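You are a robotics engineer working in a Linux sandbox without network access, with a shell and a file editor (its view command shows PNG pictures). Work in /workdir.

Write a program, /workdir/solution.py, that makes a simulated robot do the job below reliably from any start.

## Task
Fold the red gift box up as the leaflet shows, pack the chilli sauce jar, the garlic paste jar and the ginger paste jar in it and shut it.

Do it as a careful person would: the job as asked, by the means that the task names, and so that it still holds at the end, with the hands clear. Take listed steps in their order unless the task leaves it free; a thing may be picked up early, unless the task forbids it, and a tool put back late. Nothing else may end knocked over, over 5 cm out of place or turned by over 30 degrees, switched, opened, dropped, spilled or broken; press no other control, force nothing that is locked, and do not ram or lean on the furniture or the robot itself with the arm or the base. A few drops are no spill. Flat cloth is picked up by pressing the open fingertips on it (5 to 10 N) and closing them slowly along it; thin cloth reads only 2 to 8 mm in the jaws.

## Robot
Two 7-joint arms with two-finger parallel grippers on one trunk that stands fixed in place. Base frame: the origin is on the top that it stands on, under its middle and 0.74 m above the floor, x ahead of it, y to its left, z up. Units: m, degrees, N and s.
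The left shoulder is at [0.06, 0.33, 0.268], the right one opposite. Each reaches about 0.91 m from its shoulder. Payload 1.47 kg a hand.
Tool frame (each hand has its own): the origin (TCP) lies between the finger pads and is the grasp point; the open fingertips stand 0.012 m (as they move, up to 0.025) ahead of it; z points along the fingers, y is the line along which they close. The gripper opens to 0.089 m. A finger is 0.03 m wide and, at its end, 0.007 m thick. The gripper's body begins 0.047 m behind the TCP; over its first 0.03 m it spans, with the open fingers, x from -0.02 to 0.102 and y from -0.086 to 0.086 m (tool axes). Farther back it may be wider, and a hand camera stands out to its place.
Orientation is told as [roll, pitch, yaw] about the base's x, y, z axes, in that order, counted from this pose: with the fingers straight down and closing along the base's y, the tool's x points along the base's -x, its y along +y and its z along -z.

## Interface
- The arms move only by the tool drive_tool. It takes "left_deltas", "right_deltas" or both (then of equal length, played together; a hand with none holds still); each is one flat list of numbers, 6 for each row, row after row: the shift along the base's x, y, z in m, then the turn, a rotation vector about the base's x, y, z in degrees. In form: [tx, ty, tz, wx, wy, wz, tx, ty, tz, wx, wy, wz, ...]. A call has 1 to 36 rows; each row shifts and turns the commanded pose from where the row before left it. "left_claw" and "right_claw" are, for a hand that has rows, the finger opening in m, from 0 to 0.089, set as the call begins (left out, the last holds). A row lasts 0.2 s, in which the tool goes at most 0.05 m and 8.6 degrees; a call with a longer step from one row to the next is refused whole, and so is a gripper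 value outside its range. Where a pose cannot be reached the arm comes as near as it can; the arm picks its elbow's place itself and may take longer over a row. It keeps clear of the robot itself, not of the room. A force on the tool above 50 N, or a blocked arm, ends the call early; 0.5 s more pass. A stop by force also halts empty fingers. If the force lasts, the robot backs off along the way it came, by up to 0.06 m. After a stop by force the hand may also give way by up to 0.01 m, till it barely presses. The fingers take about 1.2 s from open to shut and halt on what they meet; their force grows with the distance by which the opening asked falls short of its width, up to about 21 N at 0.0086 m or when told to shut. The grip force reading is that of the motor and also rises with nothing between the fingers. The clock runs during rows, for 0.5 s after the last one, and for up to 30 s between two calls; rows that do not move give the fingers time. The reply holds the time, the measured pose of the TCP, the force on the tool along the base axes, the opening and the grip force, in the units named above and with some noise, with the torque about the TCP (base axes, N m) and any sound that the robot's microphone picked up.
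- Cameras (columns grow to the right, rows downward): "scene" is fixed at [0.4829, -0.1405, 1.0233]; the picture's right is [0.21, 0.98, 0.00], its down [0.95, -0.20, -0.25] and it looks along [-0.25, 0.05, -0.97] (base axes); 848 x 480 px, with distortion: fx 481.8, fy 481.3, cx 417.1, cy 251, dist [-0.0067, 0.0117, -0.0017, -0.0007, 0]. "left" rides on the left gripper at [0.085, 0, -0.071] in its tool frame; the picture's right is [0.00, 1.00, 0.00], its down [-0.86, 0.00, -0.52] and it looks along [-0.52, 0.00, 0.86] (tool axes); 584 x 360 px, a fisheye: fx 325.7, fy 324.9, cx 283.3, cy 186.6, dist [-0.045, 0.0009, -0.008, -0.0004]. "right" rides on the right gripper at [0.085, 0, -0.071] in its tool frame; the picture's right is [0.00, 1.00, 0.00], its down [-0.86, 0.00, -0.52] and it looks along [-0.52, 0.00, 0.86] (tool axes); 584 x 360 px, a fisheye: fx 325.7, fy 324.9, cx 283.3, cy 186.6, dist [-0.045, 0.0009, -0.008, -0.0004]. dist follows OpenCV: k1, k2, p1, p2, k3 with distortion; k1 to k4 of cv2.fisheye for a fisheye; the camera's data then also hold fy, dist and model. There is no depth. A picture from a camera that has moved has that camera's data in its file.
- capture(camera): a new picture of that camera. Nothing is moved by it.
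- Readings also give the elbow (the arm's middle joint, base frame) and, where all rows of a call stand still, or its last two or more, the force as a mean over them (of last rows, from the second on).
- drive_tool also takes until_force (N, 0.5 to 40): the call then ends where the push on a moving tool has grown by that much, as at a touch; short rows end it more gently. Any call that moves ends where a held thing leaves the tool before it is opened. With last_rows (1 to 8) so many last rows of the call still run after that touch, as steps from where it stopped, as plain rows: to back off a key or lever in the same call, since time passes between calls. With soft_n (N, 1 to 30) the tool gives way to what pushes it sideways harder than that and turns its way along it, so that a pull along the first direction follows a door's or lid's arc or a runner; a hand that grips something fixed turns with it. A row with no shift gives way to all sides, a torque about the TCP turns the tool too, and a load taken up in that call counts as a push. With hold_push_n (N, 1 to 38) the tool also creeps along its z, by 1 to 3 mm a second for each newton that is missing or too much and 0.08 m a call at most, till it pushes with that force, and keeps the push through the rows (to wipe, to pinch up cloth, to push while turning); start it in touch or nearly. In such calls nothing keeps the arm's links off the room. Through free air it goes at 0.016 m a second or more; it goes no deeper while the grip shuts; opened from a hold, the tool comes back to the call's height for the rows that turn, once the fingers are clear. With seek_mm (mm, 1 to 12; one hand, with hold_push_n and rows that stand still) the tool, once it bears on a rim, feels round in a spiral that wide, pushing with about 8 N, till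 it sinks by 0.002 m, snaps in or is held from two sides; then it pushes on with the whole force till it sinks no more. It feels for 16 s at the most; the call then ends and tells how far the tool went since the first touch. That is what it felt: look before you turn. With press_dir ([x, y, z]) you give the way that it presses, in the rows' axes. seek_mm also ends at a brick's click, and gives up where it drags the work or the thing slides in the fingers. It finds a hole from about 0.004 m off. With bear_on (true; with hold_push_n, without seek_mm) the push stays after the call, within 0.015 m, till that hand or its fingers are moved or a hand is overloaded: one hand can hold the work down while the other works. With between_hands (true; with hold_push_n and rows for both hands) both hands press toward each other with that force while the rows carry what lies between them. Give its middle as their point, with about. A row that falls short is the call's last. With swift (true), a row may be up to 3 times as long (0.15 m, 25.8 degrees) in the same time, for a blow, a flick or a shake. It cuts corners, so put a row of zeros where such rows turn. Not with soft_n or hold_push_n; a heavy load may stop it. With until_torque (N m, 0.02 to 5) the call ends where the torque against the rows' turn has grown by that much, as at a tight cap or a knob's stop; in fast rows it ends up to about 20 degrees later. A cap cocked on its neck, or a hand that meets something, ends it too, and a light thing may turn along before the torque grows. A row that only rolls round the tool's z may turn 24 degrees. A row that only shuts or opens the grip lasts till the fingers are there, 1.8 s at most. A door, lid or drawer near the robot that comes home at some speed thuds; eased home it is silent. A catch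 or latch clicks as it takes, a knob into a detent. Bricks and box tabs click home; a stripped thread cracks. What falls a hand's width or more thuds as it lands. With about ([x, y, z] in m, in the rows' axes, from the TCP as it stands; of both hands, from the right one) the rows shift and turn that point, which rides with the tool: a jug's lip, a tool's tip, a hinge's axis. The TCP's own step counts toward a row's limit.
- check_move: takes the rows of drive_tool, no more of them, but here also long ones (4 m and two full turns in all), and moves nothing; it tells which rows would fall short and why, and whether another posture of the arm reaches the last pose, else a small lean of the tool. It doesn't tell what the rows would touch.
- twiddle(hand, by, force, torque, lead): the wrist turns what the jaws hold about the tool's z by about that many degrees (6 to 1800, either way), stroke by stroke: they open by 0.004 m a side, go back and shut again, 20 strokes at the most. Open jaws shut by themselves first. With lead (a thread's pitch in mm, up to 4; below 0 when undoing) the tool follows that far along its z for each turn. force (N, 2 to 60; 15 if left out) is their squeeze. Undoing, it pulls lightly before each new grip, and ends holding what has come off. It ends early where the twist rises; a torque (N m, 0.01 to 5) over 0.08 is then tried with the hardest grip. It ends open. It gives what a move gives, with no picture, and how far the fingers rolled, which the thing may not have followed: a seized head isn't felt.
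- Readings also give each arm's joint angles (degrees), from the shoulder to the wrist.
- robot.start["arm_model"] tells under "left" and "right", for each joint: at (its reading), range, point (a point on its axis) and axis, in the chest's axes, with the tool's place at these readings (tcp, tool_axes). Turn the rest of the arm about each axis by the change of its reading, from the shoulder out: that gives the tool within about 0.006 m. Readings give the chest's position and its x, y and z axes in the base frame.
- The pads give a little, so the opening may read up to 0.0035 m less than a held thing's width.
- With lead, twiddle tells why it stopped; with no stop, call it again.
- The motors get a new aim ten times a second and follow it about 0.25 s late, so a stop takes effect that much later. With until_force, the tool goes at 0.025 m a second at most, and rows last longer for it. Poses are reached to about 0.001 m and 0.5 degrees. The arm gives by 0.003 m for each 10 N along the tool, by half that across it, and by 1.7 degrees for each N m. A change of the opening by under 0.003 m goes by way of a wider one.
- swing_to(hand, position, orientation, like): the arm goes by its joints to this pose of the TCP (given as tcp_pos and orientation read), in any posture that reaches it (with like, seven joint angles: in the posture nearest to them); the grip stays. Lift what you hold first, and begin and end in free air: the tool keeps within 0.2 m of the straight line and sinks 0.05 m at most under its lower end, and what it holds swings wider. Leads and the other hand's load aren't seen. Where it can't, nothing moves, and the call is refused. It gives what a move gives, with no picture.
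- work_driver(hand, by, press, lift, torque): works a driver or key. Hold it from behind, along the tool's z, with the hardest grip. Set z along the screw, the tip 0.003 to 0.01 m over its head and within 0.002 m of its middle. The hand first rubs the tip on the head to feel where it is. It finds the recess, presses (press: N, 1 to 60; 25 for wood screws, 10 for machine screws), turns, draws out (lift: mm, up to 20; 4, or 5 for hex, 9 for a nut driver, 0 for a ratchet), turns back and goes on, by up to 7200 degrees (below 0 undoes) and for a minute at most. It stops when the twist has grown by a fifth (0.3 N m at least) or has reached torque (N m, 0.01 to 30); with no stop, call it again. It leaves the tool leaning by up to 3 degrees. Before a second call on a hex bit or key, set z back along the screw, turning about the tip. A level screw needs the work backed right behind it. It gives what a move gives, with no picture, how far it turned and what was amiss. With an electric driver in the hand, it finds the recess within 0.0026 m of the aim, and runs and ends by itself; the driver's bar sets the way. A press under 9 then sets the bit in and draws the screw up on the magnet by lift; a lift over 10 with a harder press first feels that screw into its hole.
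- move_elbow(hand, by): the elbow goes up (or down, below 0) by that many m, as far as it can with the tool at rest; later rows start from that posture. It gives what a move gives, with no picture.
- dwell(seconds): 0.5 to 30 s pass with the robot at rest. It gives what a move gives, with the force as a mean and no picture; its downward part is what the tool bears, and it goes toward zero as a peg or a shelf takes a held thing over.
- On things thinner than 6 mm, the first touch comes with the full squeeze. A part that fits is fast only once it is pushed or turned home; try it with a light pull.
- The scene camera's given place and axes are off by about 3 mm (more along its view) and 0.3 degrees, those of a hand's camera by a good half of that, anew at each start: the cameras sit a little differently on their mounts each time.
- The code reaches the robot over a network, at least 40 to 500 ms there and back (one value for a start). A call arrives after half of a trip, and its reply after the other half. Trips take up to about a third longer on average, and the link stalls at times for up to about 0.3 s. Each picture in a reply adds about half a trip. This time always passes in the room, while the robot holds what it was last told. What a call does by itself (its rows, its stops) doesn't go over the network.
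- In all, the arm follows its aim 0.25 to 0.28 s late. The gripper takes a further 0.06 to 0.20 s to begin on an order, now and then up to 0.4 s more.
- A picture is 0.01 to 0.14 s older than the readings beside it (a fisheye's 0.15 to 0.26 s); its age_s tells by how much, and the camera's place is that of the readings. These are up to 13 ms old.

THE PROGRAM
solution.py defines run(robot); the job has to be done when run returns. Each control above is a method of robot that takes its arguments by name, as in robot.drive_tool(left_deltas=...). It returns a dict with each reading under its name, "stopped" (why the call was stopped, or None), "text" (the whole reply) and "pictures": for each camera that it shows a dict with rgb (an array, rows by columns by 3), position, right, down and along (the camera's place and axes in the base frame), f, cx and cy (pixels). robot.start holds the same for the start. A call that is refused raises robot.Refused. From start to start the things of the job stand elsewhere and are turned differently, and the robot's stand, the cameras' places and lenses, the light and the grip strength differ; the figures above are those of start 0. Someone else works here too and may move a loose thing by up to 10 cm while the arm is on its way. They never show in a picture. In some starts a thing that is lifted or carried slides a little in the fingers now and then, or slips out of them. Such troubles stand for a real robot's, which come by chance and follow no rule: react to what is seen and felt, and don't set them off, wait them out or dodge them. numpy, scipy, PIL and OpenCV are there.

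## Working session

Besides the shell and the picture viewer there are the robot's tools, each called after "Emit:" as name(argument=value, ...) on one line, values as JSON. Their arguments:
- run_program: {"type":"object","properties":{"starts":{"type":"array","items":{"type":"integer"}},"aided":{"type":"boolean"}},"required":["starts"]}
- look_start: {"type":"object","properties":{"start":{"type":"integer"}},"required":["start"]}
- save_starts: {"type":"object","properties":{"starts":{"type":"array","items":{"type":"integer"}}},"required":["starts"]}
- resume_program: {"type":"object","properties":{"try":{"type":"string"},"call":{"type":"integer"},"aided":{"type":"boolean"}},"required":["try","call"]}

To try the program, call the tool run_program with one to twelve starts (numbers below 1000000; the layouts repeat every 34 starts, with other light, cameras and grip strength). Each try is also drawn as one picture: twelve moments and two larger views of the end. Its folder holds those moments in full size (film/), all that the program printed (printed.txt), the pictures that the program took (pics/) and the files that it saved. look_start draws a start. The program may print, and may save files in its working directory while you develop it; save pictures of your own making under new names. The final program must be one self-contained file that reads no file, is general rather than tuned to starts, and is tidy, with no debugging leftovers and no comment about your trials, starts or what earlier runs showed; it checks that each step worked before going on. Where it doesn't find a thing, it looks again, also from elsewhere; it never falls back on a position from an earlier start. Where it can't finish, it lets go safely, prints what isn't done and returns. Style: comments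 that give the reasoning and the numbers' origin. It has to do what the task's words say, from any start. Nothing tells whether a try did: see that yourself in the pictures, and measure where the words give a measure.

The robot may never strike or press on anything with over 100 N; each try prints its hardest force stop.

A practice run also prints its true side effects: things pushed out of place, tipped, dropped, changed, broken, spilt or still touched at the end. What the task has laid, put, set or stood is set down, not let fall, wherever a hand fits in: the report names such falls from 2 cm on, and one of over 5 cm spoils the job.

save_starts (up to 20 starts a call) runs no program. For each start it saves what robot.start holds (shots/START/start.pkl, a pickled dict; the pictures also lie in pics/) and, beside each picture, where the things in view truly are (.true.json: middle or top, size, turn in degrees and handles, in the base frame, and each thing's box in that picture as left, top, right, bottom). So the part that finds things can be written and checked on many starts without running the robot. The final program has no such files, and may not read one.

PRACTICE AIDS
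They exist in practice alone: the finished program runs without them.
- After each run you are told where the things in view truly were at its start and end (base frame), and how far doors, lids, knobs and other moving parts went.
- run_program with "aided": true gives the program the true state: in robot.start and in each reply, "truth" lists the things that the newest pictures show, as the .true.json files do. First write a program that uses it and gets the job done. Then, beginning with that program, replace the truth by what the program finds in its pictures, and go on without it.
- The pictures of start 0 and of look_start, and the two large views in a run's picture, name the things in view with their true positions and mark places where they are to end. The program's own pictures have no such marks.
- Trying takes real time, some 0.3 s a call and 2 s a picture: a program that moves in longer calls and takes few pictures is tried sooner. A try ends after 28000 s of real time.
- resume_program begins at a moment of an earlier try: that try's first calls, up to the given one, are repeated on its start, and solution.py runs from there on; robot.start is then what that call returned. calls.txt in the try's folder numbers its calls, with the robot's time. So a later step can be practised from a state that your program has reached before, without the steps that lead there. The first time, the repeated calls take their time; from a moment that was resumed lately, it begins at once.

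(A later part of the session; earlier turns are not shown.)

```bash
cd /workdir && cat src/e_folding.py
```

```text
# ------------------------------------------------------------------------------------------------
# Folding
# ------------------------------------------------------------------------------------------------
# The box is worked on at x = 245 to 280, where both arms are at ease and its middle stays over a
# table that ends 300 ahead of the robot. Its lid points at the robot: yaw 90.

BACK_WALL_X = 345  # far enough out that the flat lid is clear of the robot's post
OVERFOLD_X = 282
PACKING_PLACE = (255, 0), 90
EAR_IN = 70  # from this angle on, the rising side wall pushes an ear the rest of its way


def ear_place(side):
    """The worker's side is turned forward, so that its hand can lean out behind the back ear."""
    return (265, 30 * side), 90 + 25 * side


def side_place(side):
    return (248, 20 * side), 90 + 12 * side


class Folding(Bench):
    """The leaflet's steps. Each begins and ends with both hands clear of the box."""

    def pin(self, hand, u, v, axes, force, z=3.0, held=False):
        """Hold the flat card down with shut fingers."""
        self.arms.go(hand, self.box.put((u, v, z + 9), axes), jaws=0, hold=2)
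        if not held:
            self.check_box_is_still_there()
        self.arms.go(hand, self.box.put((u, v, z - 2), axes), step=3, hold=2)
        self.arms.press(hand, self.box.way(force))

    def unpin(self, hand, height):
        """Ease the push off first, so that the card is not flicked away."""
        pose = Pose(self.arms.pose(hand).place, self.arms.aim[hand].axes)
        self.arms.go(hand, pose.shifted(4 * UP), pose.drawn_back(height))

    def pin_floor(self, hand):
        # Leaning forward keeps the wrist off the raised lid.
        box, axes = self.box, self.box.lean(5, -15)
        self.arms.go(hand, box.put((62, -30, 130), axes), box.put((62, 0, 90), axes), jaws=0)
        self.pin(hand, 62, 20, axes, (0, 0, 22), z=7)

    def take_hold(self, hand, above, grip, what, thickness):
        """Come down over an upright wall with open jaws and shut them on it."""
        self.arms.go(hand, *above, jaws=44, hold=2)
        self.check_box_is_still_there()
        if not self.arms.go(hand, grip, step=15, touch=10):
            raise Trouble(f"a finger landed on the {what}")
        self.arms.pinch(hand, thickness - 2, thickness + 4, what)

    def slide_box(self, hand, centre, yaw):
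        """The hand that holds the box slides it over the table."""
        box, pose = self.box, self.arms.aim[hand]
        shift, turn = vec(*centre, 0) - box.centre, wrap(yaw - box.yaw)
        count = int(max(2, abs(turn) / 4))
        self.arms.go(hand, *[pose.turned(UP * turn * t, box.centre).shifted(shift * t)
                             for t in between(0, 1, count)], step=12, hold=1)
        box.centre, box.yaw = vec(*centre, 0), yaw

    # --- front and back wall ---------------------------------------------------------------------

    def raise_front_wall(self):
        """No finger gets under the flat card, so the wall is lifted by friction on its cut edge."""
        box, arms = self.box, self.arms
        # The hand on whose side the blank lies works at its front; the other reaches over and pins it.
        worker, helper = box.face(1 if box.centre[1] < 30 else -1)
        pinning = box.lean(8, 5, camera=180)
        arms.move({worker: [box.put((-110, -150, 120), box.lean(0, 0))],
                   helper: [box.put((10, 28, 70), pinning)]}, jaws={worker: 0, helper: 0})
        # The pin leans against the push to come, and stands nearly in line with it.
        self.pin(helper, 10, 28, pinning, (0, 5, 30))
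        if box.folds["front"] < 15:
            self.lift_front_edge(worker)
        else:
            arms.go(worker, box.put((-35, -140, 60), box.lean(0, -12), FAR_EDGE),
                    box.put((-35, -135, 10), box.lean(0, -12), FAR_EDGE),
                    box.put((-35, -105, 20), box.lean(0, -12), FAR_EDGE), step=15)
        # On to 105 degrees, from where the wall springs back to 56 and can be gripped from above.
        arms.go(worker, box.put((-35, -75, 47), box.lean(0, -12), FAR_EDGE),
                box.put((-35, -41, 48), box.lean(0, -22), FAR_EDGE), step=8, hold=2)
        arms.go(worker, box.put((-35, -115, 60), box.lean(0, -12), FAR_EDGE), step=15)
        self.unpin(helper, 90)
        box.folds["front"] = 56

    def lift_front_edge(self, hand):
        # The crease needs 3 N at the edge; at a friction of 0.5, a push of 11 N carries that well.
        box, arms, push = self.box, self.arms, 11.0

        def outward(angle):
            return vec(0, -cos(angle), sin(angle))

        def finger(angle, squeeze, z):
            place = vec(-35, -WALL_HINGE, z) + (WALL - squeeze) * outward(angle)
            return box.put(place, box.lean(0, 0), FAR_EDGE)

        def height():
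            return box.place_of(arms.pose(hand), FAR_EDGE)[2]

        squeeze = -10.0
        arms.go(hand, finger(0, squeeze, 25))
        arms.go(hand, finger(0, squeeze, 2), step=10, hold=2)
        z, felt = np.clip(2 - height(), -2, 2), 0.0
        for _ in range(16):
            squeeze += min(4 if squeeze < -3 else 2.5, max(0.8, (push - felt) / 2))
            arms.go(hand, finger(0, squeeze, z), hold=2)
            force = box.axes.T @ arms.force(hand)
            felt = -force[1] - 0.5 * max(force[2], 0)  # less what may be friction on the table
            if felt > push - 1 and height() < 1.3:
                break
            # The fingertip rises as it is loaded, and would ride over the 3 mm edge.
            if height() > 0.6:
                z -= 0.7 * height()
            elif force[2] > 2.5:
                z += 0.2 * force[2]
        for start in (0, 16, 32):
            arms.go(hand, *[finger(angle, squeeze, z) for angle in between(start, start + 16, 4)], hold=2)
            felt = arms.force(hand) @ box.way(outward(start + 16))
            if felt < 2:
                raise Trouble("the finger slipped off the front wall's edge")
            squeeze += 0.3 * (push - felt)

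    def front_wall_grip(self, wall, floor=0.0, above=0.0):
        """Fingertips 25 up the front wall, which stands at `wall` while the floor is lifted."""
        wall += max(0, floor - 40) / 4
        hinge = vec(-45, WALL_HINGE * (1 - 2 * cos(floor)), HALF_CARD + 2 * WALL_HINGE * sin(floor))
        return self.box.put(hinge + (25 + above) * vec(0, -cos(wall), sin(wall)),
                            self.box.lean(0, wall - 90, camera=0))

    def raise_back_wall(self):
        """The back wall's crease is broken the other way round: it is pinned and the floor lifted."""
        box, arms = self.box, self.arms
        # The right hand is the worker: behind the lid an elbow swings far out, and the left has no room.
        worker, helper = box.face(1)
        wall = 68  # between the sprung wall's angle and upright
        arms.go(helper, Stance(330, 290, 240, -60, 0).pose, jaws=0)
        self.take_hold(worker, [self.front_wall_grip(wall, above=90), self.front_wall_grip(wall, above=55)],
                       self.front_wall_grip(wall), "front wall", 3)
        self.slide_box(worker, (BACK_WALL_X, 40), 90)
        pinning = box.lean(0, 17, camera=180)
        arms.go(helper, box.put((20, 106, 60), pinning))
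        self.pin(helper, 20, 106, pinning, (0, 0, 18), held=True)
        arms.go(worker, *[self.front_wall_grip(wall, floor) for floor in between(0, 88, 15)], step=12, hold=2)
        arms.go(worker, *[self.front_wall_grip(wall, floor) for floor in between(88, 46, 7)], step=12, hold=2)
        self.unpin(helper, 40)
        arms.go(helper, Pose(vec(300, 250, 220), box.lean(0, 0)))
        box.folds["back"] = 46
        arms.go(worker, *[self.front_wall_grip(wall, floor) for floor in between(46, 0, 6)], step=12)
        self.slide_box(worker, (OVERFOLD_X, 40), 90)
        # The leaning lid nearly tips the blank over backwards, so it is pinned before it is let go.
        self.pin_side_flap(helper, held=True)
        arms.go(worker, jaws=40, hold=3)
        arms.go(worker, self.front_wall_grip(wall, above=70))
        self.push_back_wall_over(worker)
        self.unpin(helper, 110)

    def pin_side_flap(self, hand, held=False):
        axes = self.box.lean(5, -5)
        self.arms.go(hand, self.box.put((208, 30, 60), axes), jaws=0)
        self.pin(hand, 208, 30, axes, (0, 0, 25), held=held)

    def overfold_back_wall(self):
        worker, helper = self.box.face(1)
        self.pin_side_flap(helper)
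        self.push_back_wall_over(worker)
        self.unpin(helper, 110)

    def push_back_wall_over(self, hand):
        """Push on the lid's wing while the wall is steep, then slide down onto the wall itself."""
        box, arms, axes = self.box, self.arms, self.box.lean(-4, 0)

        def behind_wing(angle, reach, u=-132, by=(0, 0, 0)):
            return box.put(on_wall(1, angle, u, reach) + by, axes, NEAR_EDGE)

        def on_back(angle, gap):
            return box.put(on_wall(1, angle, -40, 54, gap), box.lean(0, 5, camera=0))

        arms.go(hand, box.put((-150, -40, 200), axes), box.put((-215, 60, 200), axes),
                box.put((-190, 170, 190), axes), jaws=0)
        arms.go(hand, behind_wing(35, 156, by=(0, 12, 45)), behind_wing(35, 156, by=(0, 12, -22)), step=15)
        arms.go(hand, *[behind_wing(angle, 156, by=-UP * np.interp(angle, [35, 50, 90], [22, 18, 15]))
                        for angle in np.linspace(35, 90, 10)],
                *[behind_wing(angle, 141, np.interp(angle, [90, 130], [-132, -115]))
                  for angle in np.linspace(90, 140, 9)], step=15, hold=2)
        way_in = [box.put(on_wall(1, 139, -80, 125, 6), box.lean(0, 0, camera=-45)),
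                  box.put(on_wall(1, 138, -50, 90, 4), box.lean(0, 5, camera=0))]
        arms.go(hand, *way_in, on_back(137, 3), step=10, hold=2)
        self.crush(hand, lambda angle: on_back(angle, 2), TIP, 30)
        arms.go(hand, on_back(150, 3), *reversed(way_in),
                box.put(on_wall(1, 138, -120, 141, 3), axes, NEAR_EDGE), step=10)
        arms.go(hand, *[behind_wing(angle, 141) for angle in np.linspace(130, 70, 7)],
                behind_wing(70, 141, -185), box.put((-190, -100, 170), axes), step=15)
        box.folds.update({"back": 80, "back ear-": -10, "back ear+": -10})

    def crush(self, hand, pose_at, part, height):
        """Past 134 degrees a wall's ears bear on the side flaps. Push on to 150, told by the
        fingertip's height: the wall then stays at about 80, and the ears are not bent far back."""
        angle = 146
        for _ in range(8):
            self.arms.go(hand, pose_at(angle), step=3, hold=2)
            too_high = self.box.place_of(self.arms.pose(hand), part)[2] - height
            if too_high < 0.8 or length(self.arms.force(hand)) > 32:
                return
            angle += np.clip(2 * too_high, 2, 9)

    def overfold_front_wall(self):
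        box, arms = self.box, self.arms
        worker, helper = box.face(1)
        axes = box.lean(-8, -15)

        def on_front(angle):
            return box.put(on_wall(-1, angle, -62, 54), axes, FAR_EDGE)

        self.pin_floor(helper)
        arms.go(worker, box.put((-62, -140, 120), axes), box.put((-62, -140, 12), axes), jaws=0)
        arms.go(worker, box.put((-62, -108, 20), axes, FAR_EDGE), box.put((-62, -78, 42), axes, FAR_EDGE),
                *map(on_front, (100, 115, 130)), step=12, hold=2)
        self.crush(worker, on_front, FAR_EDGE, 29)
        arms.go(worker, *map(on_front, (150, 130, 110, 90, 70)), box.put((-62, -120, 100), axes), step=12)
        self.unpin(helper, 110)
        box.folds.update({"front": 80, "front ear-": -10, "front ear+": -10})

    # --- ears ------------------------------------------------------------------------------------

    def move_by_front_wall(self, centre, yaw):
        box, arms = self.box, self.arms
        hand, _ = box.face(1 if box.yaw > 80 else -1)
        via = box.put((-120, -90, 130), box.lean(0, -5, camera=-45))
        self.take_hold(hand, [via, self.front_wall_grip(86, above=70)], self.front_wall_grip(86), "front wall", 3)
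        self.slide_box(hand, centre, yaw)
        arms.go(hand, jaws=40, hold=3)
        arms.go(hand, self.front_wall_grip(86, above=80), box.put((-130, -90, 140), box.lean(0, -5)))

    def fold_ears(self, side):
        """Sweep the ears of one side flat against their walls, so that they stay at 90."""
        box = self.box
        centre, yaw = ear_place(side)
        if length(box.centre[:2] - centre) > 15 or abs(wrap(box.yaw - yaw)) > 5:
            self.move_by_front_wall(centre, yaw)
            self.watch()
        worker, helper = box.face(side)
        self.pin_floor(helper)
        # The back ear goes first, as the finger's way to it leads past the front ear's place.
        for end, name in ((1, box.near("back ear")), (-1, box.near("front ear"))):
            if box.folds[name] < EAR_IN:
                self.sweep_ear(worker, end)
                box.folds[name] = 92
        self.unpin(helper, 110)

    def ear_pose(self, end, angle):
        """A fingertip on the ear's outer face, leaning so that the hand clears walls and lid."""
        box = self.box
        if end > 0:
            axes = box.lean(-np.interp(angle, [45, 120, 165], [42, 22, 12]),
                            -np.interp(angle, [30, 90, 130, 165], [0, 14, 18, 22]))
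        else:
            axes = box.lean(-np.interp(angle, [0, 70, 110, 165], [10, 22, 22, 12]),
                            -np.interp(angle, [0, 60, 120], [12, 6, 0]))
        along, normal = vec(-cos(angle), -end * sin(angle), 0), vec(-sin(angle), end * cos(angle), 0)
        reach = np.interp(angle, [20, 70, 120, 160], [43, 37, 35, 49])
        return box.put(vec(-EAR_HINGE, end * WALL_HINGE, 14) + reach * along
                       + (HALF_CARD + finger_depth(axes, box.way(normal))) * normal, axes)

    def sweep_ear(self, hand, end):
        box, arms = self.box, self.arms
        start = self.ear_pose(end, 0).shifted(box.way((0, 33 * end, 0)))
        if end > 0:
            arms.go(hand, box.put((-200, -10, 100), start.axes), box.put((-200, 100, 70), start.axes), jaws=0)
            arms.go(hand, start.shifted(box.way((-30, 0, 20))), start, step=15)
        else:
            arms.go(hand, start.shifted(75 * UP), jaws=0)
            arms.go(hand, start, step=15)
        arms.go(hand, *[self.ear_pose(end, angle) for angle in np.linspace(0, 173, 14)], step=12, hold=2)
        arms.go(hand, *[self.ear_pose(end, angle) for angle in between(173, 80, 6)], step=12)
        arms.go(hand, arms.aim[hand].shifted(box.way((-45, 0, 70))))

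    # --- side walls ------------------------------------------------------------------------------

    def hold_side_wall(self, hand, depth=42):
        """Pinch the finished side wall at +u, three layers of card; leaning forward, off the lid."""
        def grip(above):
            return self.box.put((95, 2 - above / 2, depth + above), self.box.lean(0, -35))

        self.take_hold(hand, [grip(120), grip(80 - depth + 12)], grip(0), "side wall", 9)

    def let_go_of_wall(self, hand):
        self.arms.go(hand, jaws=32, hold=4)
        self.arms.go(hand, self.arms.aim[hand].drawn_back(85))

    def fold_side(self, side):
        """Raise the side flap, roll it in over the ears and push its tabs into the floor's slots."""
        box, arms = self.box, self.arms
        worker, helper = box.face(side)
        other_side_done = -side in self.latched
        if other_side_done:
            self.hold_side_wall(helper, depth=28)
        else:
            def grip(above):
                return box.put((68, -57.5 - 0.03 * above, 48 + above), box.lean(0, -2), TCP)

            self.take_hold(helper, [box.put((100, -90, 130), box.lean(0, -5, camera=-70)), grip(55)],
                           grip(0), "front wall", 3)
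        self.slide_box(helper, *side_place(side))
        self.look()
        if not other_side_done:
            self.set_back_wall_upright(worker)
        self.raise_side_flap(worker, helper, 100 if other_side_done else SIDE_END)
        if self.roll_in(worker):
            self.latched.add(side)
            box.folds.update({box.near("outer"): 90, box.near("ridge"): 81, box.near("inner"): 99})
        self.let_go_of_wall(worker)
        arms.go(worker, box.put((-190, -70, 170), box.lean(0, -5)))
        if other_side_done:
            self.slide_box(helper, *PACKING_PLACE)
        self.let_go_of_wall(helper)

    def set_back_wall_upright(self, hand):
        """Under 84 degrees the back ear's top corner stands proud and jams the ridge over it."""
        box, arms, axes = self.box, self.arms, self.box.lean(-4, 0)

        def behind_wing(angle, u):
            return box.put(on_wall(1, angle, u, 141), axes, NEAR_EDGE)

        arms.go(hand, box.put((-190, 0, 170), axes), behind_wing(65, -190), behind_wing(65, -125), jaws=0)
        arms.go(hand, behind_wing(80, -125), behind_wing(98, -125), step=10, hold=2)
        arms.go(hand, behind_wing(76, -125), step=10)
        arms.go(hand, behind_wing(72, -190), box.put((-230, 0, 150), axes))
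        box.folds["back"] = 84

    def raise_side_flap(self, worker, helper, pivot):
        """The helper tips the box about u = pivot till the flap's end is 36 up; a finger goes under it."""
        box, arms = self.box, self.arms
        inner_face = vec(0, 6.5 * self.inner_finger(), TIP[2])

        def finger(place, lean):
            return box.put(place, box.lean(-lean, -5), inner_face)

        def under_flap(angle, reach, lean):
            return finger((-SIDE_HINGE - reach * cos(angle) - HALF_CARD * sin(angle), -3,
                           HALF_CARD + reach * sin(angle) - HALF_CARD * cos(angle)), lean)

        level = arms.aim[helper]
        tipping = np.cross(box.way((-1, 0, 0)), UP) * np.degrees(36 / (pivot + SIDE_END))
        arms.move({worker: [finger((-262, -3, 120), 28), finger((-255, -3, 40), 28)],
                   helper: [level, level.turned(tipping, box.point((pivot, 0, 0)))]}, jaws={worker: 0})
        arms.go(worker, finger((-248, -3, 10), 28), finger((-226, -3, 10), 28), step=12)
        arms.move({worker: [under_flap(13, 126, 28)], helper: [level.shifted(-UP)]}, step=8)
        arms.go(worker, *[under_flap(*where) for where in (
            (25, 124, 28), (40, 122, 28), (55, 120, 26), (67, 117, 22), (79, 114, 16), (91, 112, 10))],
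            step=12, hold=2)

    def inner_finger(self):
        """The sign of the tool's y axis at the worker's finger that is nearer the box."""
        return np.sign(self.box.lean(0, 0)[:, 1] @ self.box.way((1, 0, 0)))

    def roll_in(self, hand):
        """Fold the inner wall over and down; returns whether both tabs clicked home."""
        box, arms = self.box, self.arms
        edge = vec(14.5, 0, 24)

        def pushing_over(angle, reach, out, forward):
            """Jaws open by 50, the outside of the inner finger on the inner wall."""
            place = (-SIDE_HINGE + reach * sin(angle) - HALF_CARD * cos(angle), 10,
                     WALL + HALF_CARD + reach * cos(angle) + HALF_CARD * sin(angle))
            return box.put(place, box.lean(-out, -forward), vec(14.5, 31.5 * self.inner_finger(), 22.8))

        def astride(u, z):
            # Leaning 25 forward, the palm will meet the ridge over the middle of the wall.
            return box.put((u, 10, z), box.lean(0, -25), edge)

        arms.go(hand, pushing_over(15, 44, 15, 8), jaws=50, hold=4)
        arms.go(hand, *[pushing_over(*where) for where in (
            (30, 44, 15, 12), (45, 44, 12, 16), (60, 44, 8, 20), (75, 46, 4, 25))], step=8)
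        # The outer finger now stays on the outer wall, and the inner one follows the inner wall's arc.
        for angle, reach in ((0, 42), (30, 43), (48, 46), (63, 51)):
            width = 8.2 + reach * cos(angle) + HALF_CARD * sin(angle)
            z = 68.5 - reach * sin(angle) + HALF_CARD * cos(angle)
            arms.go(hand, astride(-100.7 + width / 2, z), jaws=width, step=5, hold=2)
        clicks = arms.clicks
        # The hand rises as the jaws shut: that lets the tabs ride over the floor to their slots.
        for u, z, width in ((-90, 27, 17), (-94, 33, 8), (-95, 36, 0)):
            arms.go(hand, astride(u, z), jaws=width, step=1, hold=2)
            if arms.width(hand) < 13:
                break
        for push in (22, 28, 32):
            # The palm presses the ridge flat; loose jaws only guide, tight ones would take the push.
            arms.go(hand, astride(-95, 12), jaws=11.5, step=4, hold=2)
            for z in (7, 4.5, 2.5, 0.5, -1.5, -3, -4.5, -6):
                if arms.clicks >= clicks + 2 or arms.force(hand)[2] > push:
                    break
                arms.go(hand, astride(-95, z), step=3, hold=2)
            arms.go(hand, jaws=0, hold=6)
            arms.go(hand, astride(-95, box.place_of(arms.pose(hand), edge)[2] + 0.5), step=2, hold=2)
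            if arms.clicks >= clicks + 2:
                return True
        return False

    # --- lid -------------------------------------------------------------------------------------

    def crease_tuck_flap(self):
        """Grip the flap and turn it to 112. It stays at 60, with spring enough to hold the lid shut."""
        box, arms = self.box, self.arms
        worker, helper = box.face(1)

        def grip(lid, flap, above=0):
            along = vec(0, -sin(flap), cos(flap))
            return box.put(on_lid(lid, -40, LID, back_wall=85) + along * (16 + above),
                           tool_axes(box.way(along), box.way((-1, 0, 0))))

        self.hold_side_wall(helper)
        self.slide_box(helper, *PACKING_PLACE)
        arms.go(worker, box.put((-170, -20, 270), box.lean(0, -5, camera=-135)), grip(-5, -5, 65), jaws=64)
        if not arms.go(worker, grip(-5, -5), step=15, touch=6):
            raise Trouble("a finger landed on the tuck flap")
        arms.pinch(worker, 1, 7, "tuck flap")
        arms.go(worker, *[grip(*angles) for angles in between((-5, -5), (-20, 95), 8)], step=12, hold=2)
        arms.go(worker, *[grip(*angles) for angles in between((-20, 95), (5, 65), 3)], step=12)
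        box.folds["flap"] = 60
        arms.go(worker, jaws=35, hold=3)
        arms.go(worker, grip(5, 65, 70), box.put((-150, -40, 220), box.lean(0, -15, camera=-130)))
        self.let_go_of_wall(helper)

    def wing_grips(self, wing, lid, jaws_at=None, above=0.0, lean=30.0, back_wall=84.0):
        """Both hands' poses on their wings; they come down along the lid, leaning clear of the flap."""
        box, poses = self.box, {}
        up_the_lid, off_the_lid = vec(0, -sin(lid), cos(lid)), vec(0, -cos(lid), -sin(lid))
        for hand, end in zip(box.face(1), (-1, 1)):
            along, across = (vec(end * cos(angle), 0, 0) + off_the_lid * sin(angle)
                             for angle in (wing, jaws_at or wing))
            top = up_the_lid * cos(lean) + across * sin(lean)
            place = on_lid(lid, end * WING_HINGE, 68, back_wall=back_wall) + 36 * along + above * top
            poses[hand] = box.put(place, tool_axes(box.way(top), box.way(across)))
        return poses

    def move_both(self, pairs, **options):
        return self.arms.move({hand: [pair[hand] for pair in pairs] for hand in SIGN}, **options)

    def shut_lid(self):
        self.lead_wings_in()
        self.lead_flap_in()
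        self.press_lid_down()

    def lead_wings_in(self):
        """Sprung wings would land on the side walls, so both are held square while the lid tilts."""
        box = self.box
        worker, helper = box.face(1)
        via = {worker: box.put((-150, -40, 200), box.lean(0, -20, camera=-110)),
               helper: box.put((150, -40, 200), box.lean(0, -20, camera=-70))}
        # The jaws come already turned by 42, which spares the wrists; shutting, they turn the wings.
        self.move_both([via, self.wing_grips(0, -3, jaws_at=42, above=50)], jaws=dict.fromkeys(SIGN, 60), hold=2)
        self.check_box_is_still_there()
        self.move_both([self.wing_grips(0, -3, jaws_at=42)], step=15)
        self.move_both([self.wing_grips(38, -3, jaws_at=42)], jaws=dict.fromkeys(SIGN, 0), step=3, hold=3)
        if not all(1 < self.arms.width(hand) < 7 for hand in SIGN):
            raise Trouble("a wing is not in the jaws")
        self.move_both([self.wing_grips(wing, lid, lean=lean, back_wall=wall) for wing, lid, lean, wall
                        in np.linspace((42, -3, 30, 84), (92, 5, 35, 87), 5)], step=12)
        self.move_both([self.wing_grips(92, lid, lean=lean, back_wall=87)
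                        for lid, lean in between((5, 35), (46, 30), 9)], step=8, hold=2)
        box.folds.update({"back": 88, "lid": 44, "wing-": 88, "wing+": 88})

    def finger_on_lid(self, tilt, gap=0.0):
        box = self.box
        axes = box.lean(np.interp(tilt, [65, 85], [25, 8]), np.interp(tilt, [45, 90], [10, -5]))
        depth = finger_depth(axes, box.way((0, cos(tilt), sin(tilt))))
        return box.put(on_lid(tilt, 52, 88, -HALF_CARD - gap - depth), axes)

    def fork(self, tilt, flap, above=0.0):
        """Pose and opening of jaws that stand astride the fold of lid and flap, 41 down either."""
        half = (180 - flap) / 2
        top = vec(0, -sin(tilt - half), cos(tilt - half))
        place = on_lid(tilt, -38, LID) + top * (HALF_CARD / sin(half) - 41 * cos(half) + above)
        axes = tool_axes(self.box.way(top), self.box.way((-1, 0, 0)))
        return self.box.put(place, axes, vec(0, 0, 22)), 2 * 41 * sin(half)

    def lead_flap_in(self):
        """The flap has to be bent past 102 to get inside the front wall; a fork does that without
        pushing the box away. A finger keeps the lid from springing up while the hands change."""
        box, arms = self.box, self.arms
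        worker, helper = box.face(1)
        arms.go(helper, jaws=16, hold=3)
        arms.go(helper, arms.aim[helper].drawn_back(70), step=15)
        arms.go(helper, box.put((150, -70, 190), box.lean(10, -30)),
                box.put((100, 10, 200), self.finger_on_lid(45).axes), self.finger_on_lid(45, 25), jaws=0)
        arms.go(helper, self.finger_on_lid(45), step=8)
        arms.go(worker, jaws=16, hold=3)
        arms.go(worker, arms.aim[worker].drawn_back(70), step=15)
        arms.go(worker, box.put((-130, -80, 200), box.lean(0, -25, camera=-120)), self.fork(45, 60, 55)[0], jaws=76)
        for tilt, flap in ((45, 60), (46, 78), (47, 92), (49, 103), (52, 114)):
            pose, width = self.fork(tilt, flap)
            arms.go(worker, pose, jaws=width, step=8, hold=2)
        self.move_both([{worker: self.fork(tilt, 114)[0], helper: self.finger_on_lid(tilt)} for tilt in (58, 65)],
                       step=5, hold=2)
        arms.go(worker, jaws=65, hold=3)
        arms.go(worker, self.fork(65, 114, 60)[0], box.put((-170, -30, 220), box.lean(0, -10, camera=-140)))
        box.folds.update({"back": 90, "lid": 64, "flap": 102})

    def press_lid_down(self):
        """Friction of wings and flap keeps the lid where it is put; 3 N move it, more means a jam."""
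        box, arms = self.box, self.arms
        _, hand = box.face(1)
        for tilt in (72, 80, 86, 90, 93):
            arms.go(hand, self.finger_on_lid(tilt), step=5, hold=2)
            if arms.force(hand)[2] > 12:
                break
        arms.go(hand, arms.aim[hand].drawn_back(20), step=4)
        arms.go(hand, arms.aim[hand].drawn_back(60))
        box.folds.update({"lid": 90, "flap": 89})
```

```bash
cd /workdir && cat src/f_packing.py; cat tr.sh last.sh
```

```text
# ------------------------------------------------------------------------------------------------
# The jars
# ------------------------------------------------------------------------------------------------

GRIP_HEIGHT = 34  # of the TCP: the pads take the jar's upper two thirds
HOVER = 82  # of the TCP for the last look: the fingertips are then just over the lid
CARRYING_HEIGHTS = (46, 95, 130)  # the lowest leaves 12 under the jar, so that a slip does no harm
OPEN_JAWS = 70
SLOTS = ((0, -9), (52, -9), (-52, -9))  # (u, v); at v = -9 the open hand just clears the upright lid
PACKING_TILTS = (0, 10, -10)  # with more, the hand's camera would meet the box's walls
ALL_TILTS = (0, 10, -10, 20, -20, 28, 35)  # with more, it would meet the table
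WORK_WIDTH = 330  # nearer to the middle than this, a jar is in the way of the blank or the hands
TABLE_FRONT = 268  # the farthest x at which a jar surely stands on the table


def hand_points(width):
    """Points all over a hand with this opening, in tool axes."""
    links = np.interp(width, [0, 89], [50, 86])
    blocks = [((-22, 22), (-52, 52), (-77, -47)), ((-37, 37), (-52, 52), (-160, -77)),
              ((-50, 50), (-50, 50), (-290, -160)), ((-55, -30), (-16, 16), (-120, -73)),
              ((75, 110), (-18, 18), (-98, -60)), ((-18, 18), (-links, links), (-55, -32))]
    blocks += [((-16, 16), (s * width / 2, s * (width / 2 + 13)), (-32, 22)) for s in (1, -1)]
    grids = [np.meshgrid(*[np.linspace(a, b, 2 + int(abs(b - a) / 22)) for a, b in block]) for block in blocks]
    return np.vstack([np.stack(grid, -1).reshape(-1, 3) for grid in grids])


HAND_POINTS = hand_points(OPEN_JAWS)


def gap_to_cylinder(points, centre, radius, height):
    return np.maximum(length(points[:, :2] - centre) - radius, points[:, 2] - height)


def gap_to_block(points, low, high):
    return np.maximum(low - points, points - high).max(axis=1)


class Packing(Bench):
    """Finds the jars, sets them out of the blank's way, and later puts them in the box."""

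    def __init__(self, robot):
        super().__init__(robot)
        self.jars = []  # (x, y) of those outside the box
        self.packed = []  # (u, v) of those in it
        self.left_limit, self.right_limit = 520.0, -440.0

    def note_jars(self, places):
        """Sort what the cameras found; the table reaches at least as far as the jars stand."""
        self.jars, self.packed = [], []
        for place in places:
            u, v, _ = self.box.axes.T @ (vec(*place, 0) - self.box.centre)
            if self.latched and abs(u) < 75 and abs(v) < 40:
                self.packed.append(vec(u * self.box.side, v))
            else:
                self.jars.append(place)
                self.left_limit = max(self.left_limit, place[1] + 130)
                self.right_limit = min(self.right_limit, place[1])

    def find_jars(self):
        self.watch()
        places = self.eyes.find_jars(self.views, self.box)
        if len(places) < 3:
            places = self.eyes.find_jars(self.views + self.look_around(), self.box)
        self.note_jars(places)

    # --- planning --------------------------------------------------------------------------------

    def clearance(self, hand, stances, jars, carrying=False):
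        """The least gap between the hand and what stands about. A wall may stand on the left,
        and the leaflet stands behind the robot."""
        points = [pose.place + HAND_POINTS @ pose.axes.T for pose in (s.pose for s in stances)]
        if carrying:
            points += [vec(s.x, s.y, s.z - GRIP_HEIGHT) + [JAR_RADIUS * heading(a) for a in range(0, 360, 45)]
                       for s in stances]
        points = np.vstack(points)
        gaps = [self.left_limit - points[:, 1], points[:, 0] + np.where(abs(points[:, 1]) < 380, 78, 130)]
        gaps += [gap_to_cylinder(points, centre, radius, height) for centre, radius, height in ROBOT_COLUMNS]
        gaps += [gap_to_cylinder(points, jar, JAR_RADIUS, JAR_HEIGHT) for jar in jars]
        if self.latched:
            local = (points - self.box.centre) @ self.box.axes
            gaps += [gap_to_block(local, vec(-100, -62, 0), vec(100, 62, 69)),
                     gap_to_block(local, vec(-145, 58, 0), vec(145, 88, 240))]
        if hand == "left":  # its forearm bows out by 145 to the left
            gaps.append(np.array([self.left_limit - SHOULDER[hand][1] - radius / 2 * sin(bearing) - 145 * cos(bearing)
                                  for radius, bearing, *_ in (s.polar(hand) for s in stances)]))
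        return min(gap.min() for gap in gaps)

    def grips(self, hand, place, jars, tilts):
        """Stances on a jar at this place, the easiest first."""
        rated = []
        for tilt in tilts:
            for azimuth in range(0, 360, 15):
                stance = Stance(*place, GRIP_HEIGHT, azimuth, tilt)
                radius, _, _, twist, _ = stance.polar(hand)
                # Within 185 of the shoulder the elbow is at its end; so is the last joint at 175.
                if not 185 < radius < 620 or abs(twist) > 160:
                    continue
                gap = self.clearance(hand, [stance], jars)
                if gap > 5:
                    rated.append((abs(tilt) / 10 + (twist / 70) ** 2 + max(0, 235 - radius) / 15
                                  + max(0, 30 - gap) / 8, stance))
        return [stance for _, stance in sorted(rated)]

    def free_way(self, hand, first, last, jars, heights, carrying=False):
        """From one stance to another at the lowest of these heights that is free, or None."""
        for z in heights:
            way = [first.at(max(z, first.z))]
            way += orbit(hand, way[0], last.at(max(z, last.z))) + [last]
            fine = [Stance(*a[:3], *b[3:]) for p, b in zip(way, way[1:-1]) for a in between(p, b, 3)]
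            if self.clearance(hand, fine, jars, carrying) > 5:
                return way
        return None

    def plan(self, jar, tilts, ways_on):
        """The hand, its way to the jar and its way on with it. ways_on(hand, grip, other jars)
        yields the latter to choose from."""
        others = [other for other in self.jars if other is not jar]
        for hand in sorted(SIGN, key=lambda hand: -SIGN[hand] * jar[1]):
            for grip in self.grips(hand, jar, others, tilts)[:30]:
                way_to = self.free_way(hand, aside(hand), grip.at(HOVER), self.jars, (130, 200, 275))
                if not way_to or not self.arms.can_follow(hand, [s.pose for s in way_to + [grip]]):
                    continue
                for way_on in ways_on(hand, grip, others):
                    if way_on and self.arms.can_follow(hand, [s.pose for s in way_to + [grip] + way_on]):
                        return hand, way_to, way_on
        return None

    def in_the_way(self, place):
        """Whether the blank would sweep over this place on its way to the middle, or be worked there."""
        box = self.box
        if self.latched:
            return False
        outline = np.vstack([edge_points(panel.outline, 20)[0] for panel in PANELS.values()])
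        goal = vec(BACK_WALL_X, 40, 0)
        for t in np.linspace(0, 1, 12):
            axes = rotation(UP * (box.yaw + t * wrap(90 - box.yaw)))
            swept = (box.centre + t * (goal - box.centre))[:2] + outline @ axes[:2, :2].T
            if length(swept - place).min() < JAR_RADIUS + 14:
                return True
        return abs(place[1]) < WORK_WIDTH

    def ways_to_a_spare_place(self, hand, grip, others):
        for x, y in ((TABLE_FRONT, 345), (200, 345), (255, 415), (TABLE_FRONT, 380), (205, 385), (195, 440)):
            place = vec(x, y * SIGN[hand])
            if (place[1] < self.right_limit or self.in_the_way(place)
                    or any(length(place - other) < 66 for other in others)
                    or not self.grips(hand, place, others, PACKING_TILTS)):
                continue
            for last in self.grips(hand, place, others, [grip.tilt])[:2]:
                yield self.free_way(hand, grip, last, others, CARRYING_HEIGHTS, carrying=True)

    def ways_into_the_box(self, hand, grip, others):
        """Low along the table, up beside the box and in over its side wall; the camera points inward."""
        box, sign = self.box, SIGN[hand]
        box.face(1)

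        def stance(u, v, z):
            return Stance(*box.point((u, v, z)), box.yaw + 90 + 90 * sign, grip.tilt)

        beside = stance(190 * sign, -40, GRIP_HEIGHT + 12)
        way = self.free_way(hand, grip, beside, others, CARRYING_HEIGHTS, carrying=True)
        for u, v in SLOTS:
            if way and all(length(vec(u, v) - other) > 2 * JAR_RADIUS + 2 for other in self.packed):
                yield way[:-1] + [beside.at(118), stance(u, v - 12, 118), stance(u, v, 85), stance(u, v, GRIP_HEIGHT + 3)]

    # --- doing -----------------------------------------------------------------------------------

    def move_jar(self, jar, tilts, ways_on):
        """Returns False if there is no way to do it."""
        arms = self.arms
        for hand in SIGN:
            arms.go(hand, aside(hand).pose)
        plan = self.plan(jar, tilts, ways_on)
        if not plan:
            return False
        hand, way_to, way_on = plan
        arms.go(hand, *[s.pose for s in way_to], jaws=OPEN_JAWS, hold=2)
        try:
            grip = self.take_jar(hand, way_to[-1])
        except Trouble:
            arms.go(hand, way_to[-1].pose, jaws=OPEN_JAWS, hold=3)
            arms.go(hand, *[s.pose for s in reversed(way_to)])
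            raise
        try:
            arms.go(hand, *[s.pose for s in way_on[:-1]], step=25, carrying=True)
            self.set_jar_down(hand, way_on[-1])
        except Trouble:
            self.abandon_jar(hand, [grip] + way_on[:-1])
            raise
        self.leave_jar(hand, way_on[-1])
        return True

    def take_jar(self, hand, hover):
        """Look once more from just above, as the jar may have been moved meanwhile."""
        places = self.eyes.find_jars(self.eyes.look([hand]), self.box, near=vec(hover.x, hover.y))
        if not places or length(places[0] - (hover.x, hover.y)) > 14:
            raise Trouble("the jar is no longer where it was")
        grip = Stance(*places[0], GRIP_HEIGHT, hover.azimuth, hover.tilt)
        if not self.arms.go(hand, grip.at(HOVER - 8).pose, grip.pose, step=5, touch=6):
            raise Trouble("a finger landed on the jar")
        self.arms.pinch(hand, 2 * JAR_RADIUS - 4, 2 * JAR_RADIUS + 3, "jar")
        return grip

    def set_jar_down(self, hand, stance):
        """Go down till the jar stands; it may have slid down in the fingers."""
        arms = self.arms
        if arms.width(hand) < 2 * JAR_RADIUS - 6:
            raise Trouble("the jar has slipped out")
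        if arms.go(hand, stance.at(stance.z + 5).pose, step=5, touch=4, carrying=True):
            arms.go(hand, stance.at(stance.z - 1.5).pose, step=1.5, touch=2.5, carrying=True)
        if arms.pose(hand).place[2] > stance.z + 26:
            raise Trouble("the jar has met something on its way down")

    def leave_jar(self, hand, stance):
        arms = self.arms
        arms.go(hand, jaws=56, hold=4)
        arms.go(hand, stance.at(135).pose, step=20)
        way = self.free_way(hand, stance.at(135), watching(hand), [], (135, 200, 275))
        arms.go(hand, *[s.pose for s in way or [stance._replace(x=stance.x + 50, z=170), watching(hand)]])

    def abandon_jar(self, hand, way):
        """Go back the way the hand came, and stand the jar where it was if it is still held."""
        arms = self.arms
        passed = int(np.argmin([length(s.pose.place - arms.pose(hand).place) for s in way]))
        holding = arms.width(hand) > 2 * JAR_RADIUS - 6
        if holding:
            arms.go(hand, *[s.pose for s in way[passed:0:-1]], step=25)
            self.set_jar_down(hand, way[0])
        else:
            arms.go(hand, arms.aim[hand].shifted(UP * max(0, 135 - arms.aim[hand].place[2])), step=20)
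        self.leave_jar(hand, way[0] if holding else way[passed])

    def awkward_jars(self):
        """Those in the way, and those that an upright hand cannot take; the outermost first."""
        def awkward(jar):
            others = [other for other in self.jars if other is not jar]
            hand = "left" if jar[1] > 0 else "right"
            return self.in_the_way(jar) or not self.grips(hand, jar, others, PACKING_TILTS)

        return sorted(filter(awkward, self.jars), key=lambda jar: -jar[0])

    def set_a_jar_aside(self):
        for jar in self.awkward_jars():
            if self.move_jar(jar, ALL_TILTS, self.ways_to_a_spare_place):
                return
        raise Unfinished("no way was found to set a jar aside")

    def pack_a_jar(self):
        jars = sorted(self.jars, key=lambda jar: -jar[0])
        for tilts, ways_on in ((PACKING_TILTS, self.ways_into_the_box), (ALL_TILTS, self.ways_to_a_spare_place)):
            for jar in jars:
                if self.move_jar(jar, tilts, ways_on):
                    return
        raise Trouble("no way was found to pack a jar")


#!/bin/bash
# tr.sh run t0 t1 [grep]
awk -v a=$2 -v b=$3 '$2>=a && $2<=b' /workdir/runs/$1*/trace.txt | grep -E "${4:-.}" | cut -d'|' -f1 | cut -d' ' -f2-
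#!/bin/bash
d=$(ls -d /workdir/runs/* | tail -1); head -${1:-40} $d/printed.txt | cut -c1-${2:-200}
```

```bash
cd /workdir && ./tr.sh 052_start12 85 125; echo; ./tr.sh 052_start23 85 222 | cut -c1-150
```

```text
85 press<pin L*199,-17,28 F-6,7,25 w0.0 R 292,-214,145 F-0,0,-0 w0.0 ey268,-368  
86 press<pin L*199,-17,28 F-5,7,29 w0.0 R 292,-214,145 F0,-0,0 w0.0 ey268,-368  
88 press<pin L*199,-17,28 F-4,5,29 w0.0 R 292,-214,145 F-0,-0,0 w0.0 ey268,-368  
89 lift_front_edge<raise_front_wall L 199,-17,28 F-4,4,29 w0.0 R*326,-147,49 F0,0,-1 w0.0 ey268,-312  
91 lift_front_edge<raise_front_wall L 199,-17,28 F-4,5,29 w0.0 R*327,-147,26 F-0,-0,0 w0.0 ey268,-301  
92 lift_front_edge<raise_front_wall L 199,-17,28 F-4,5,29 w0.0 R*323,-146,24 F-0,-0,0 w0.0 ey268,-300  
94 lift_front_edge<raise_front_wall L 199,-17,28 F-4,5,29 w0.0 R*320,-144,24 F-0,-0,-0 w0.0 ey268,-304  
95 lift_front_edge<raise_front_wall L 199,-17,28 F-4,4,29 w0.0 R*318,-144,25 F2,-3,-0 w0.0 ey268,-300  
96 lift_front_edge<raise_front_wall L 199,-17,28 F-4,5,29 w0.0 R*318,-144,25 F7,-7,0 w0.0 ey268,-305  
97 lift_front_edge<raise_front_wall L 199,-17,28 F-4,5,29 w0.0 R*318,-144,25 F7,-7,0 w0.0 ey268,-305  
99 lift_front_edge<raise_front_wall L 199,-17,28 F-4,5,29 w0.0 R*318,-144,26 F9,-9,0 w0.0 ey268,-300  
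101 lift_front_edge<raise_front_wall L 199,-17,28 F-4,5,29 w0.0 R*316,-142,42 F10,-10,-0 w0.0 ey268,-307  
102 lift_front_edge<raise_front_wall L 199,-17,28 F-4,4,29 w0.0 R*310,-138,59 F9,-10,3 w0.0 ey268,-315  
104 lift_front_edge<raise_front_wall L 199,-17,28 F-4,5,29 w0.0 R*301,-132,73 F7,-7,4 w0.0 ey268,-322  
106 raise_front_wall<<module> L 199,-17,29 F-0,1,3 w0.0 R*272,-114,84 F0,0,-0 w0.0 ey264,-323 stopped in row 7 (right hand): the force on the tool passed  
108 get_clear<<module> L*199,-16,31 F0,0,0 w0.0 R 272,-114,84 F-0,0,0 w0.0 ey268,-322  
111 get_clear<<module> L*198,-0,117 F1,0,2 w0.0 R 272,-114,84 F0,-1,-0 w0.0 ey348,-322  
112 get_clear<<module> L*198,-2,170 F-0,0,0 w0.0 R 272,-114,84 F0,-0,1 w0.0 ey374,-322  
114 get_clear<<module> L 198,-2,169 F0,-0,-0 w0.0 R*273,-115,86 F-0,0,-0 w0.0 ey376,-326  
116 get_clear<<module> L 198,-2,169 F1,0,-0 w0.0 R*297,-130,170 F-1,0,0 w0.0 ey376,-344  
117 get_clear<<module> L 198,-2,169 F0,-0,0 w0.0 R*297,-130,169 F0,0,-1 w0.0 ey376,-344  
122 stand_back<watch L*383,151,255 F0,0,0 w0.0 R*384,-149,256 F-0,0,0 w0.0 ey321,-326  
124 mark<<module> L 383,151,255 F0,0,-0 w0.0 R 384,-149,256 F-0,0,0 w0.0 ey321,-327  

85 set_jar_down<move_jar L*255,415,39 F-1,-0,-2 w45.5 R 385,-317,255 F-0,0,-1 w88.5 ey334,-344  
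87 set_jar_down<move_jar L*255,415,35 F0,1,-2 w45.5 R 385,-317,255 F-0,-0,-0 w88.5 ey332,-344 stopped in row 5 (left hand): the force on the tool chan
89 leave_jar<move_jar L*255,415,35 F0,-0,0 w56.0 R 385,-317,255 F0,0,-0 w88.5 ey336,-344  
91 leave_jar<move_jar L*255,414,134 F0,1,-0 w56.0 R 385,-317,255 F-0,-0,0 w88.5 ey333,-344  
94 leave_jar<move_jar L*384,148,254 F-0,0,0 w56.0 R 385,-317,255 F0,-0,-0 w88.5 ey318,-344  
96 stand_back<watch L*384,149,254 F0,0,-0 w56.0 R*383,-149,256 F0,0,0 w88.5 ey314,-329  
98 mark<<module> L 384,149,254 F-0,-0,-0 w56.0 R 383,-149,256 F-0,0,0 w88.5 ey314,-329  
103 raise_front_wall<<module> L*146,-112,92 F0,0,0 w0.0 R*230,-314,144 F-0,0,0 w0.1 ey264,-359  
104 pin<raise_front_wall L*145,-112,35 F0,-0,-0 w0.0 R 230,-314,144 F-0,0,-0 w0.1 ey221,-357  
106 pin<raise_front_wall L*146,-113,29 F-1,4,11 w0.0 R 230,-314,144 F-0,-0,-0 w0.1 ey218,-354  
108 press<pin L*146,-113,29 F-1,7,19 w0.0 R 230,-314,144 F0,0,0 w0.1 ey221,-358  
109 press<pin L*146,-113,29 F-3,4,18 w0.0 R 230,-314,144 F0,-0,-0 w0.1 ey219,-358  
110 press<pin L*146,-113,29 F-3,5,24 w0.0 R 230,-314,144 F-0,0,0 w0.1 ey219,-355  
112 press<pin L*146,-113,28 F-4,8,31 w0.0 R 230,-314,144 F-0,0,-0 w0.1 ey219,-355  
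113 press<pin L*146,-113,28 F-4,5,28 w0.0 R 230,-314,144 F-0,-0,-0 w0.1 ey219,-355  
114 press<pin L*146,-113,28 F-3,4,28 w0.0 R 230,-314,144 F1,-0,-0 w0.1 ey221,-355  
116 press<pin L*146,-113,28 F-4,5,31 w0.0 R 230,-314,144 F-0,-0,-0 w0.1 ey216,-358  
117 lift_front_edge<raise_front_wall L 146,-113,28 F-5,5,31 w0.0 R*269,-249,51 F-0,0,0 w0.1 ey216,-348  
119 lift_front_edge<raise_front_wall L 146,-113,28 F-4,5,31 w0.0 R*268,-249,28 F0,-0,-0 w0.1 ey216,-336  
120 lift_front_edge<raise_front_wall L 146,-113,28 F-4,5,31 w0.0 R*264,-247,25 F-0,-0,0 w0.1 ey216,-336  
121 lift_front_edge<raise_front_wall L 146,-113,28 F-4,4,31 w0.0 R*262,-245,24 F1,-1,2 w0.1 ey216,-337  
122 lift_front_edge<raise_front_wall L 146,-113,28 F-4,5,31 w0.0 R*259,-244,25 F5,-4,0 w0.1 ey216,-339  
124 lift_front_edge<raise_front_wall L 146,-113,28 F-4,5,31 w0.0 R*259,-244,25 F9,-14,2 w0.1 ey216,-339  
126 lift_front_edge<raise_front_wall L 146,-113,28 F-4,5,32 w0.0 R*257,-243,40 F11,-15,0 w0.1 ey216,-344  
127 lift_front_edge<raise_front_wall L 146,-113,28 F-4,5,31 w0.0 R*252,-238,58 F7,-7,1 w0.1 ey216,-362  
129 lift_front_edge<raise_front_wall L 146,-113,28 F-4,5,32 w0.0 R*240,-230,72 F-0,0,0 w0.1 ey216,-382  
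131 get_clear<<module> L*146,-113,29 F-3,3,26 w0.0 R 240,-230,72 F-0,-0,0 w0.1 ey221,-382  
134 get_clear<<module> L*143,-98,117 F0,1,-1 w0.0 R 240,-230,72 F-1,0,-1 w0.1 ey289,-382  
135 get_clear<<module> L*144,-97,171 F1,1,-0 w0.0 R 240,-230,72 F-1,-0,-0 w0.1 ey314,-382  
136 get_clear<<module> L 143,-98,170 F-0,0,0 w0.0 R*240,-230,72 F-0,-0,-0 w0.1 ey314,-382  
139 get_clear<<module> L 143,-98,170 F0,1,-0 w0.0 R*239,-231,164 F-1,-0,-0 w0.1 ey314,-398  
140 get_clear<<module> L 143,-98,170 F0,-1,-1 w0.0 R*239,-232,172 F-1,-1,-0 w0.1 ey314,-403  
145 stand_back<watch L*384,150,255 F0,0,-0 w0.0 R*382,-151,254 F0,0,0 w0.1 ey311,-331  
146 settle<stand_back L 384,150,255 F0,0,0 w0.0 R*385,-151,254 F-0,-0,0 w0.1 ey311,-326  
151 raise_front_wall<<module> L*146,-109,91 F0,0,1 w0.0 R*232,-309,146 F-1,-0,0 w0.1 ey262,-372  
152 pin<raise_front_wall L*146,-107,34 F0,-0,-1 w0.0 R 232,-309,146 F-0,-0,0 w0.1 ey225,-371  
155 pin<raise_front_wall L*146,-108,29 F-1,4,11 w0.0 R 232,-309,146 F0,1,-0 w0.1 ey221,-371  
156 press<pin L*146,-108,29 F-0,6,18 w0.0 R 232,-309,146 F0,-0,0 w0.1 ey221,-371  
158 press<pin L*146,-108,28 F-4,8,28 w0.0 R 232,-309,146 F-0,0,-0 w0.1 ey221,-371  
159 press<pin L*146,-108,28 F-4,7,29 w0.0 R 232,-309,146 F-0,-0,0 w0.1 ey221,-371  
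160 press<pin L*146,-108,28 F-4,5,29 w0.0 R 232,-309,146 F-0,0,-0 w0.1 ey221,-371  
161 press<pin L*146,-108,28 F-4,4,30 w0.0 R 232,-309,146 F0,-0,-0 w0.1 ey220,-371  
163 lift_front_edge<raise_front_wall L 146,-108,28 F-5,4,30 w0.0 R*270,-245,51 F-1,0,-0 w0.1 ey220,-352  
164 lift_front_edge<raise_front_wall L 146,-108,28 F-4,4,30 w0.0 R*270,-245,28 F0,0,-0 w0.1 ey220,-339  
166 lift_front_edge<raise_front_wall L 146,-108,28 F-4,4,30 w0.0 R*266,-244,25 F0,0,0 w0.1 ey220,-341  
167 lift_front_edge<raise_front_wall L 146,-108,28 F-4,4,30 w0.0 R*263,-240,25 F-0,0,0 w0.1 ey220,-343  
168 lift_front_edge<raise_front_wall L 146,-108,28 F-4,4,30 w0.0 R*262,-239,24 F1,-0,2 w0.1 ey220,-341  
169 lift_front_edge<raise_front_wall L 146,-108,28 F-4,4,30 w0.0 R*260,-238,24 F5,-3,1 w0.1 ey220,-342  
171 lift_front_edge<raise_front_wall L 146,-108,28 F-4,4,30 w0.0 R*260,-238,25 F8,-11,3 w0.1 ey220,-344  
172 lift_front_edge<raise_front_wall L 146,-108,28 F-4,4,30 w0.0 R*256,-235,40 F3,-1,-1 w0.1 ey220,-354  
174 lift_front_edge<raise_front_wall L 146,-108,28 F-4,4,30 w0.0 R*248,-231,53 F4,-1,-2 w0.1 ey220,-368  
176 lift_front_edge<raise_front_wall L 146,-108,28 F-3,4,30 w0.0 R*239,-225,63 F3,-1,-1 w0.1 ey220,-384  
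178 get_clear<<module> L*146,-108,29 F-4,2,25 w0.0 R 239,-225,63 F3,-1,-1 w0.1 ey225,-384  
180 get_clear<<module> L*142,-93,115 F-1,-0,-1 w0.0 R 238,-224,64 F-0,1,-1 w0.1 ey290,-383  
182 get_clear<<module> L*142,-93,168 F-0,-1,-0 w0.0 R 238,-224,64 F-0,0,1 w0.1 ey311,-383  
183 get_clear<<module> L 143,-93,167 F-0,-0,0 w0.0 R*237,-224,66 F-0,0,-0 w0.1 ey311,-386  
186 get_clear<<module> L 143,-93,167 F1,-0,-0 w0.0 R*238,-224,155 F-1,0,0 w0.1 ey311,-410  
186 get_clear<<module> L 143,-93,167 F0,-0,-1 w0.0 R*238,-224,171 F0,-0,-1 w0.1 ey311,-410  
191 stand_back<watch L*383,152,252 F0,0,0 w0.0 R*384,-150,255 F0,0,-0 w0.1 ey308,-330  
193 settle<stand_back L*385,150,255 F-0,-0,-0 w0.0 R 384,-150,255 F0,0,-0 w0.1 ey307,-330  
198 raise_front_wall<<module> L*137,-96,94 F-0,0,-0 w0.0 R*209,-302,146 F-0,0,0 w0.1 ey273,-393  
199 pin<raise_front_wall L*136,-98,34 F0,-0,-0 w0.0 R 209,-302,146 F-0,0,0 w0.1 ey237,-392  
202 pin<raise_front_wall L*137,-98,29 F-1,4,13 w0.0 R 209,-302,146 F0,-0,0 w0.1 ey228,-392  
203 press<pin L*137,-98,28 F-4,7,23 w0.0 R 209,-302,146 F-0,0,0 w0.1 ey228,-392  
205 press<pin L*137,-98,28 F-4,8,30 w0.0 R 209,-302,146 F-0,0,0 w0.1 ey228,-392  
206 press<pin L*137,-98,28 F-4,3,26 w0.0 R 209,-302,146 F0,0,-0 w0.1 ey230,-392  
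207 press<pin L*137,-98,28 F-4,5,31 w0.0 R 209,-302,146 F0,0,0 w0.1 ey230,-392  
210 raise_front_wall<<module> L 137,-98,28 F-4,5,31 w0.0 R*235,-227,43 F4,-2,2 w0.1 ey230,-370  
214 raise_front_wall<<module> L 137,-98,28 F-4,5,31 w0.0 R*184,-191,65 F3,-2,-1 w0.1 ey230,-408  
215 raise_front_wall<<module> L 137,-98,28 F-4,5,31 w0.0 R*241,-233,81 F0,-0,1 w0.1 ey230,-388  
216 unpin<raise_front_wall L*138,-84,116 F-1,1,-1 w0.0 R 240,-233,80 F-1,-0,-0 w0.1 ey295,-388  
222 stand_back<watch L*385,149,255 F0,0,0 w0.0 R*384,-149,255 F-0,0,0 w0.1 ey298,-335  
```

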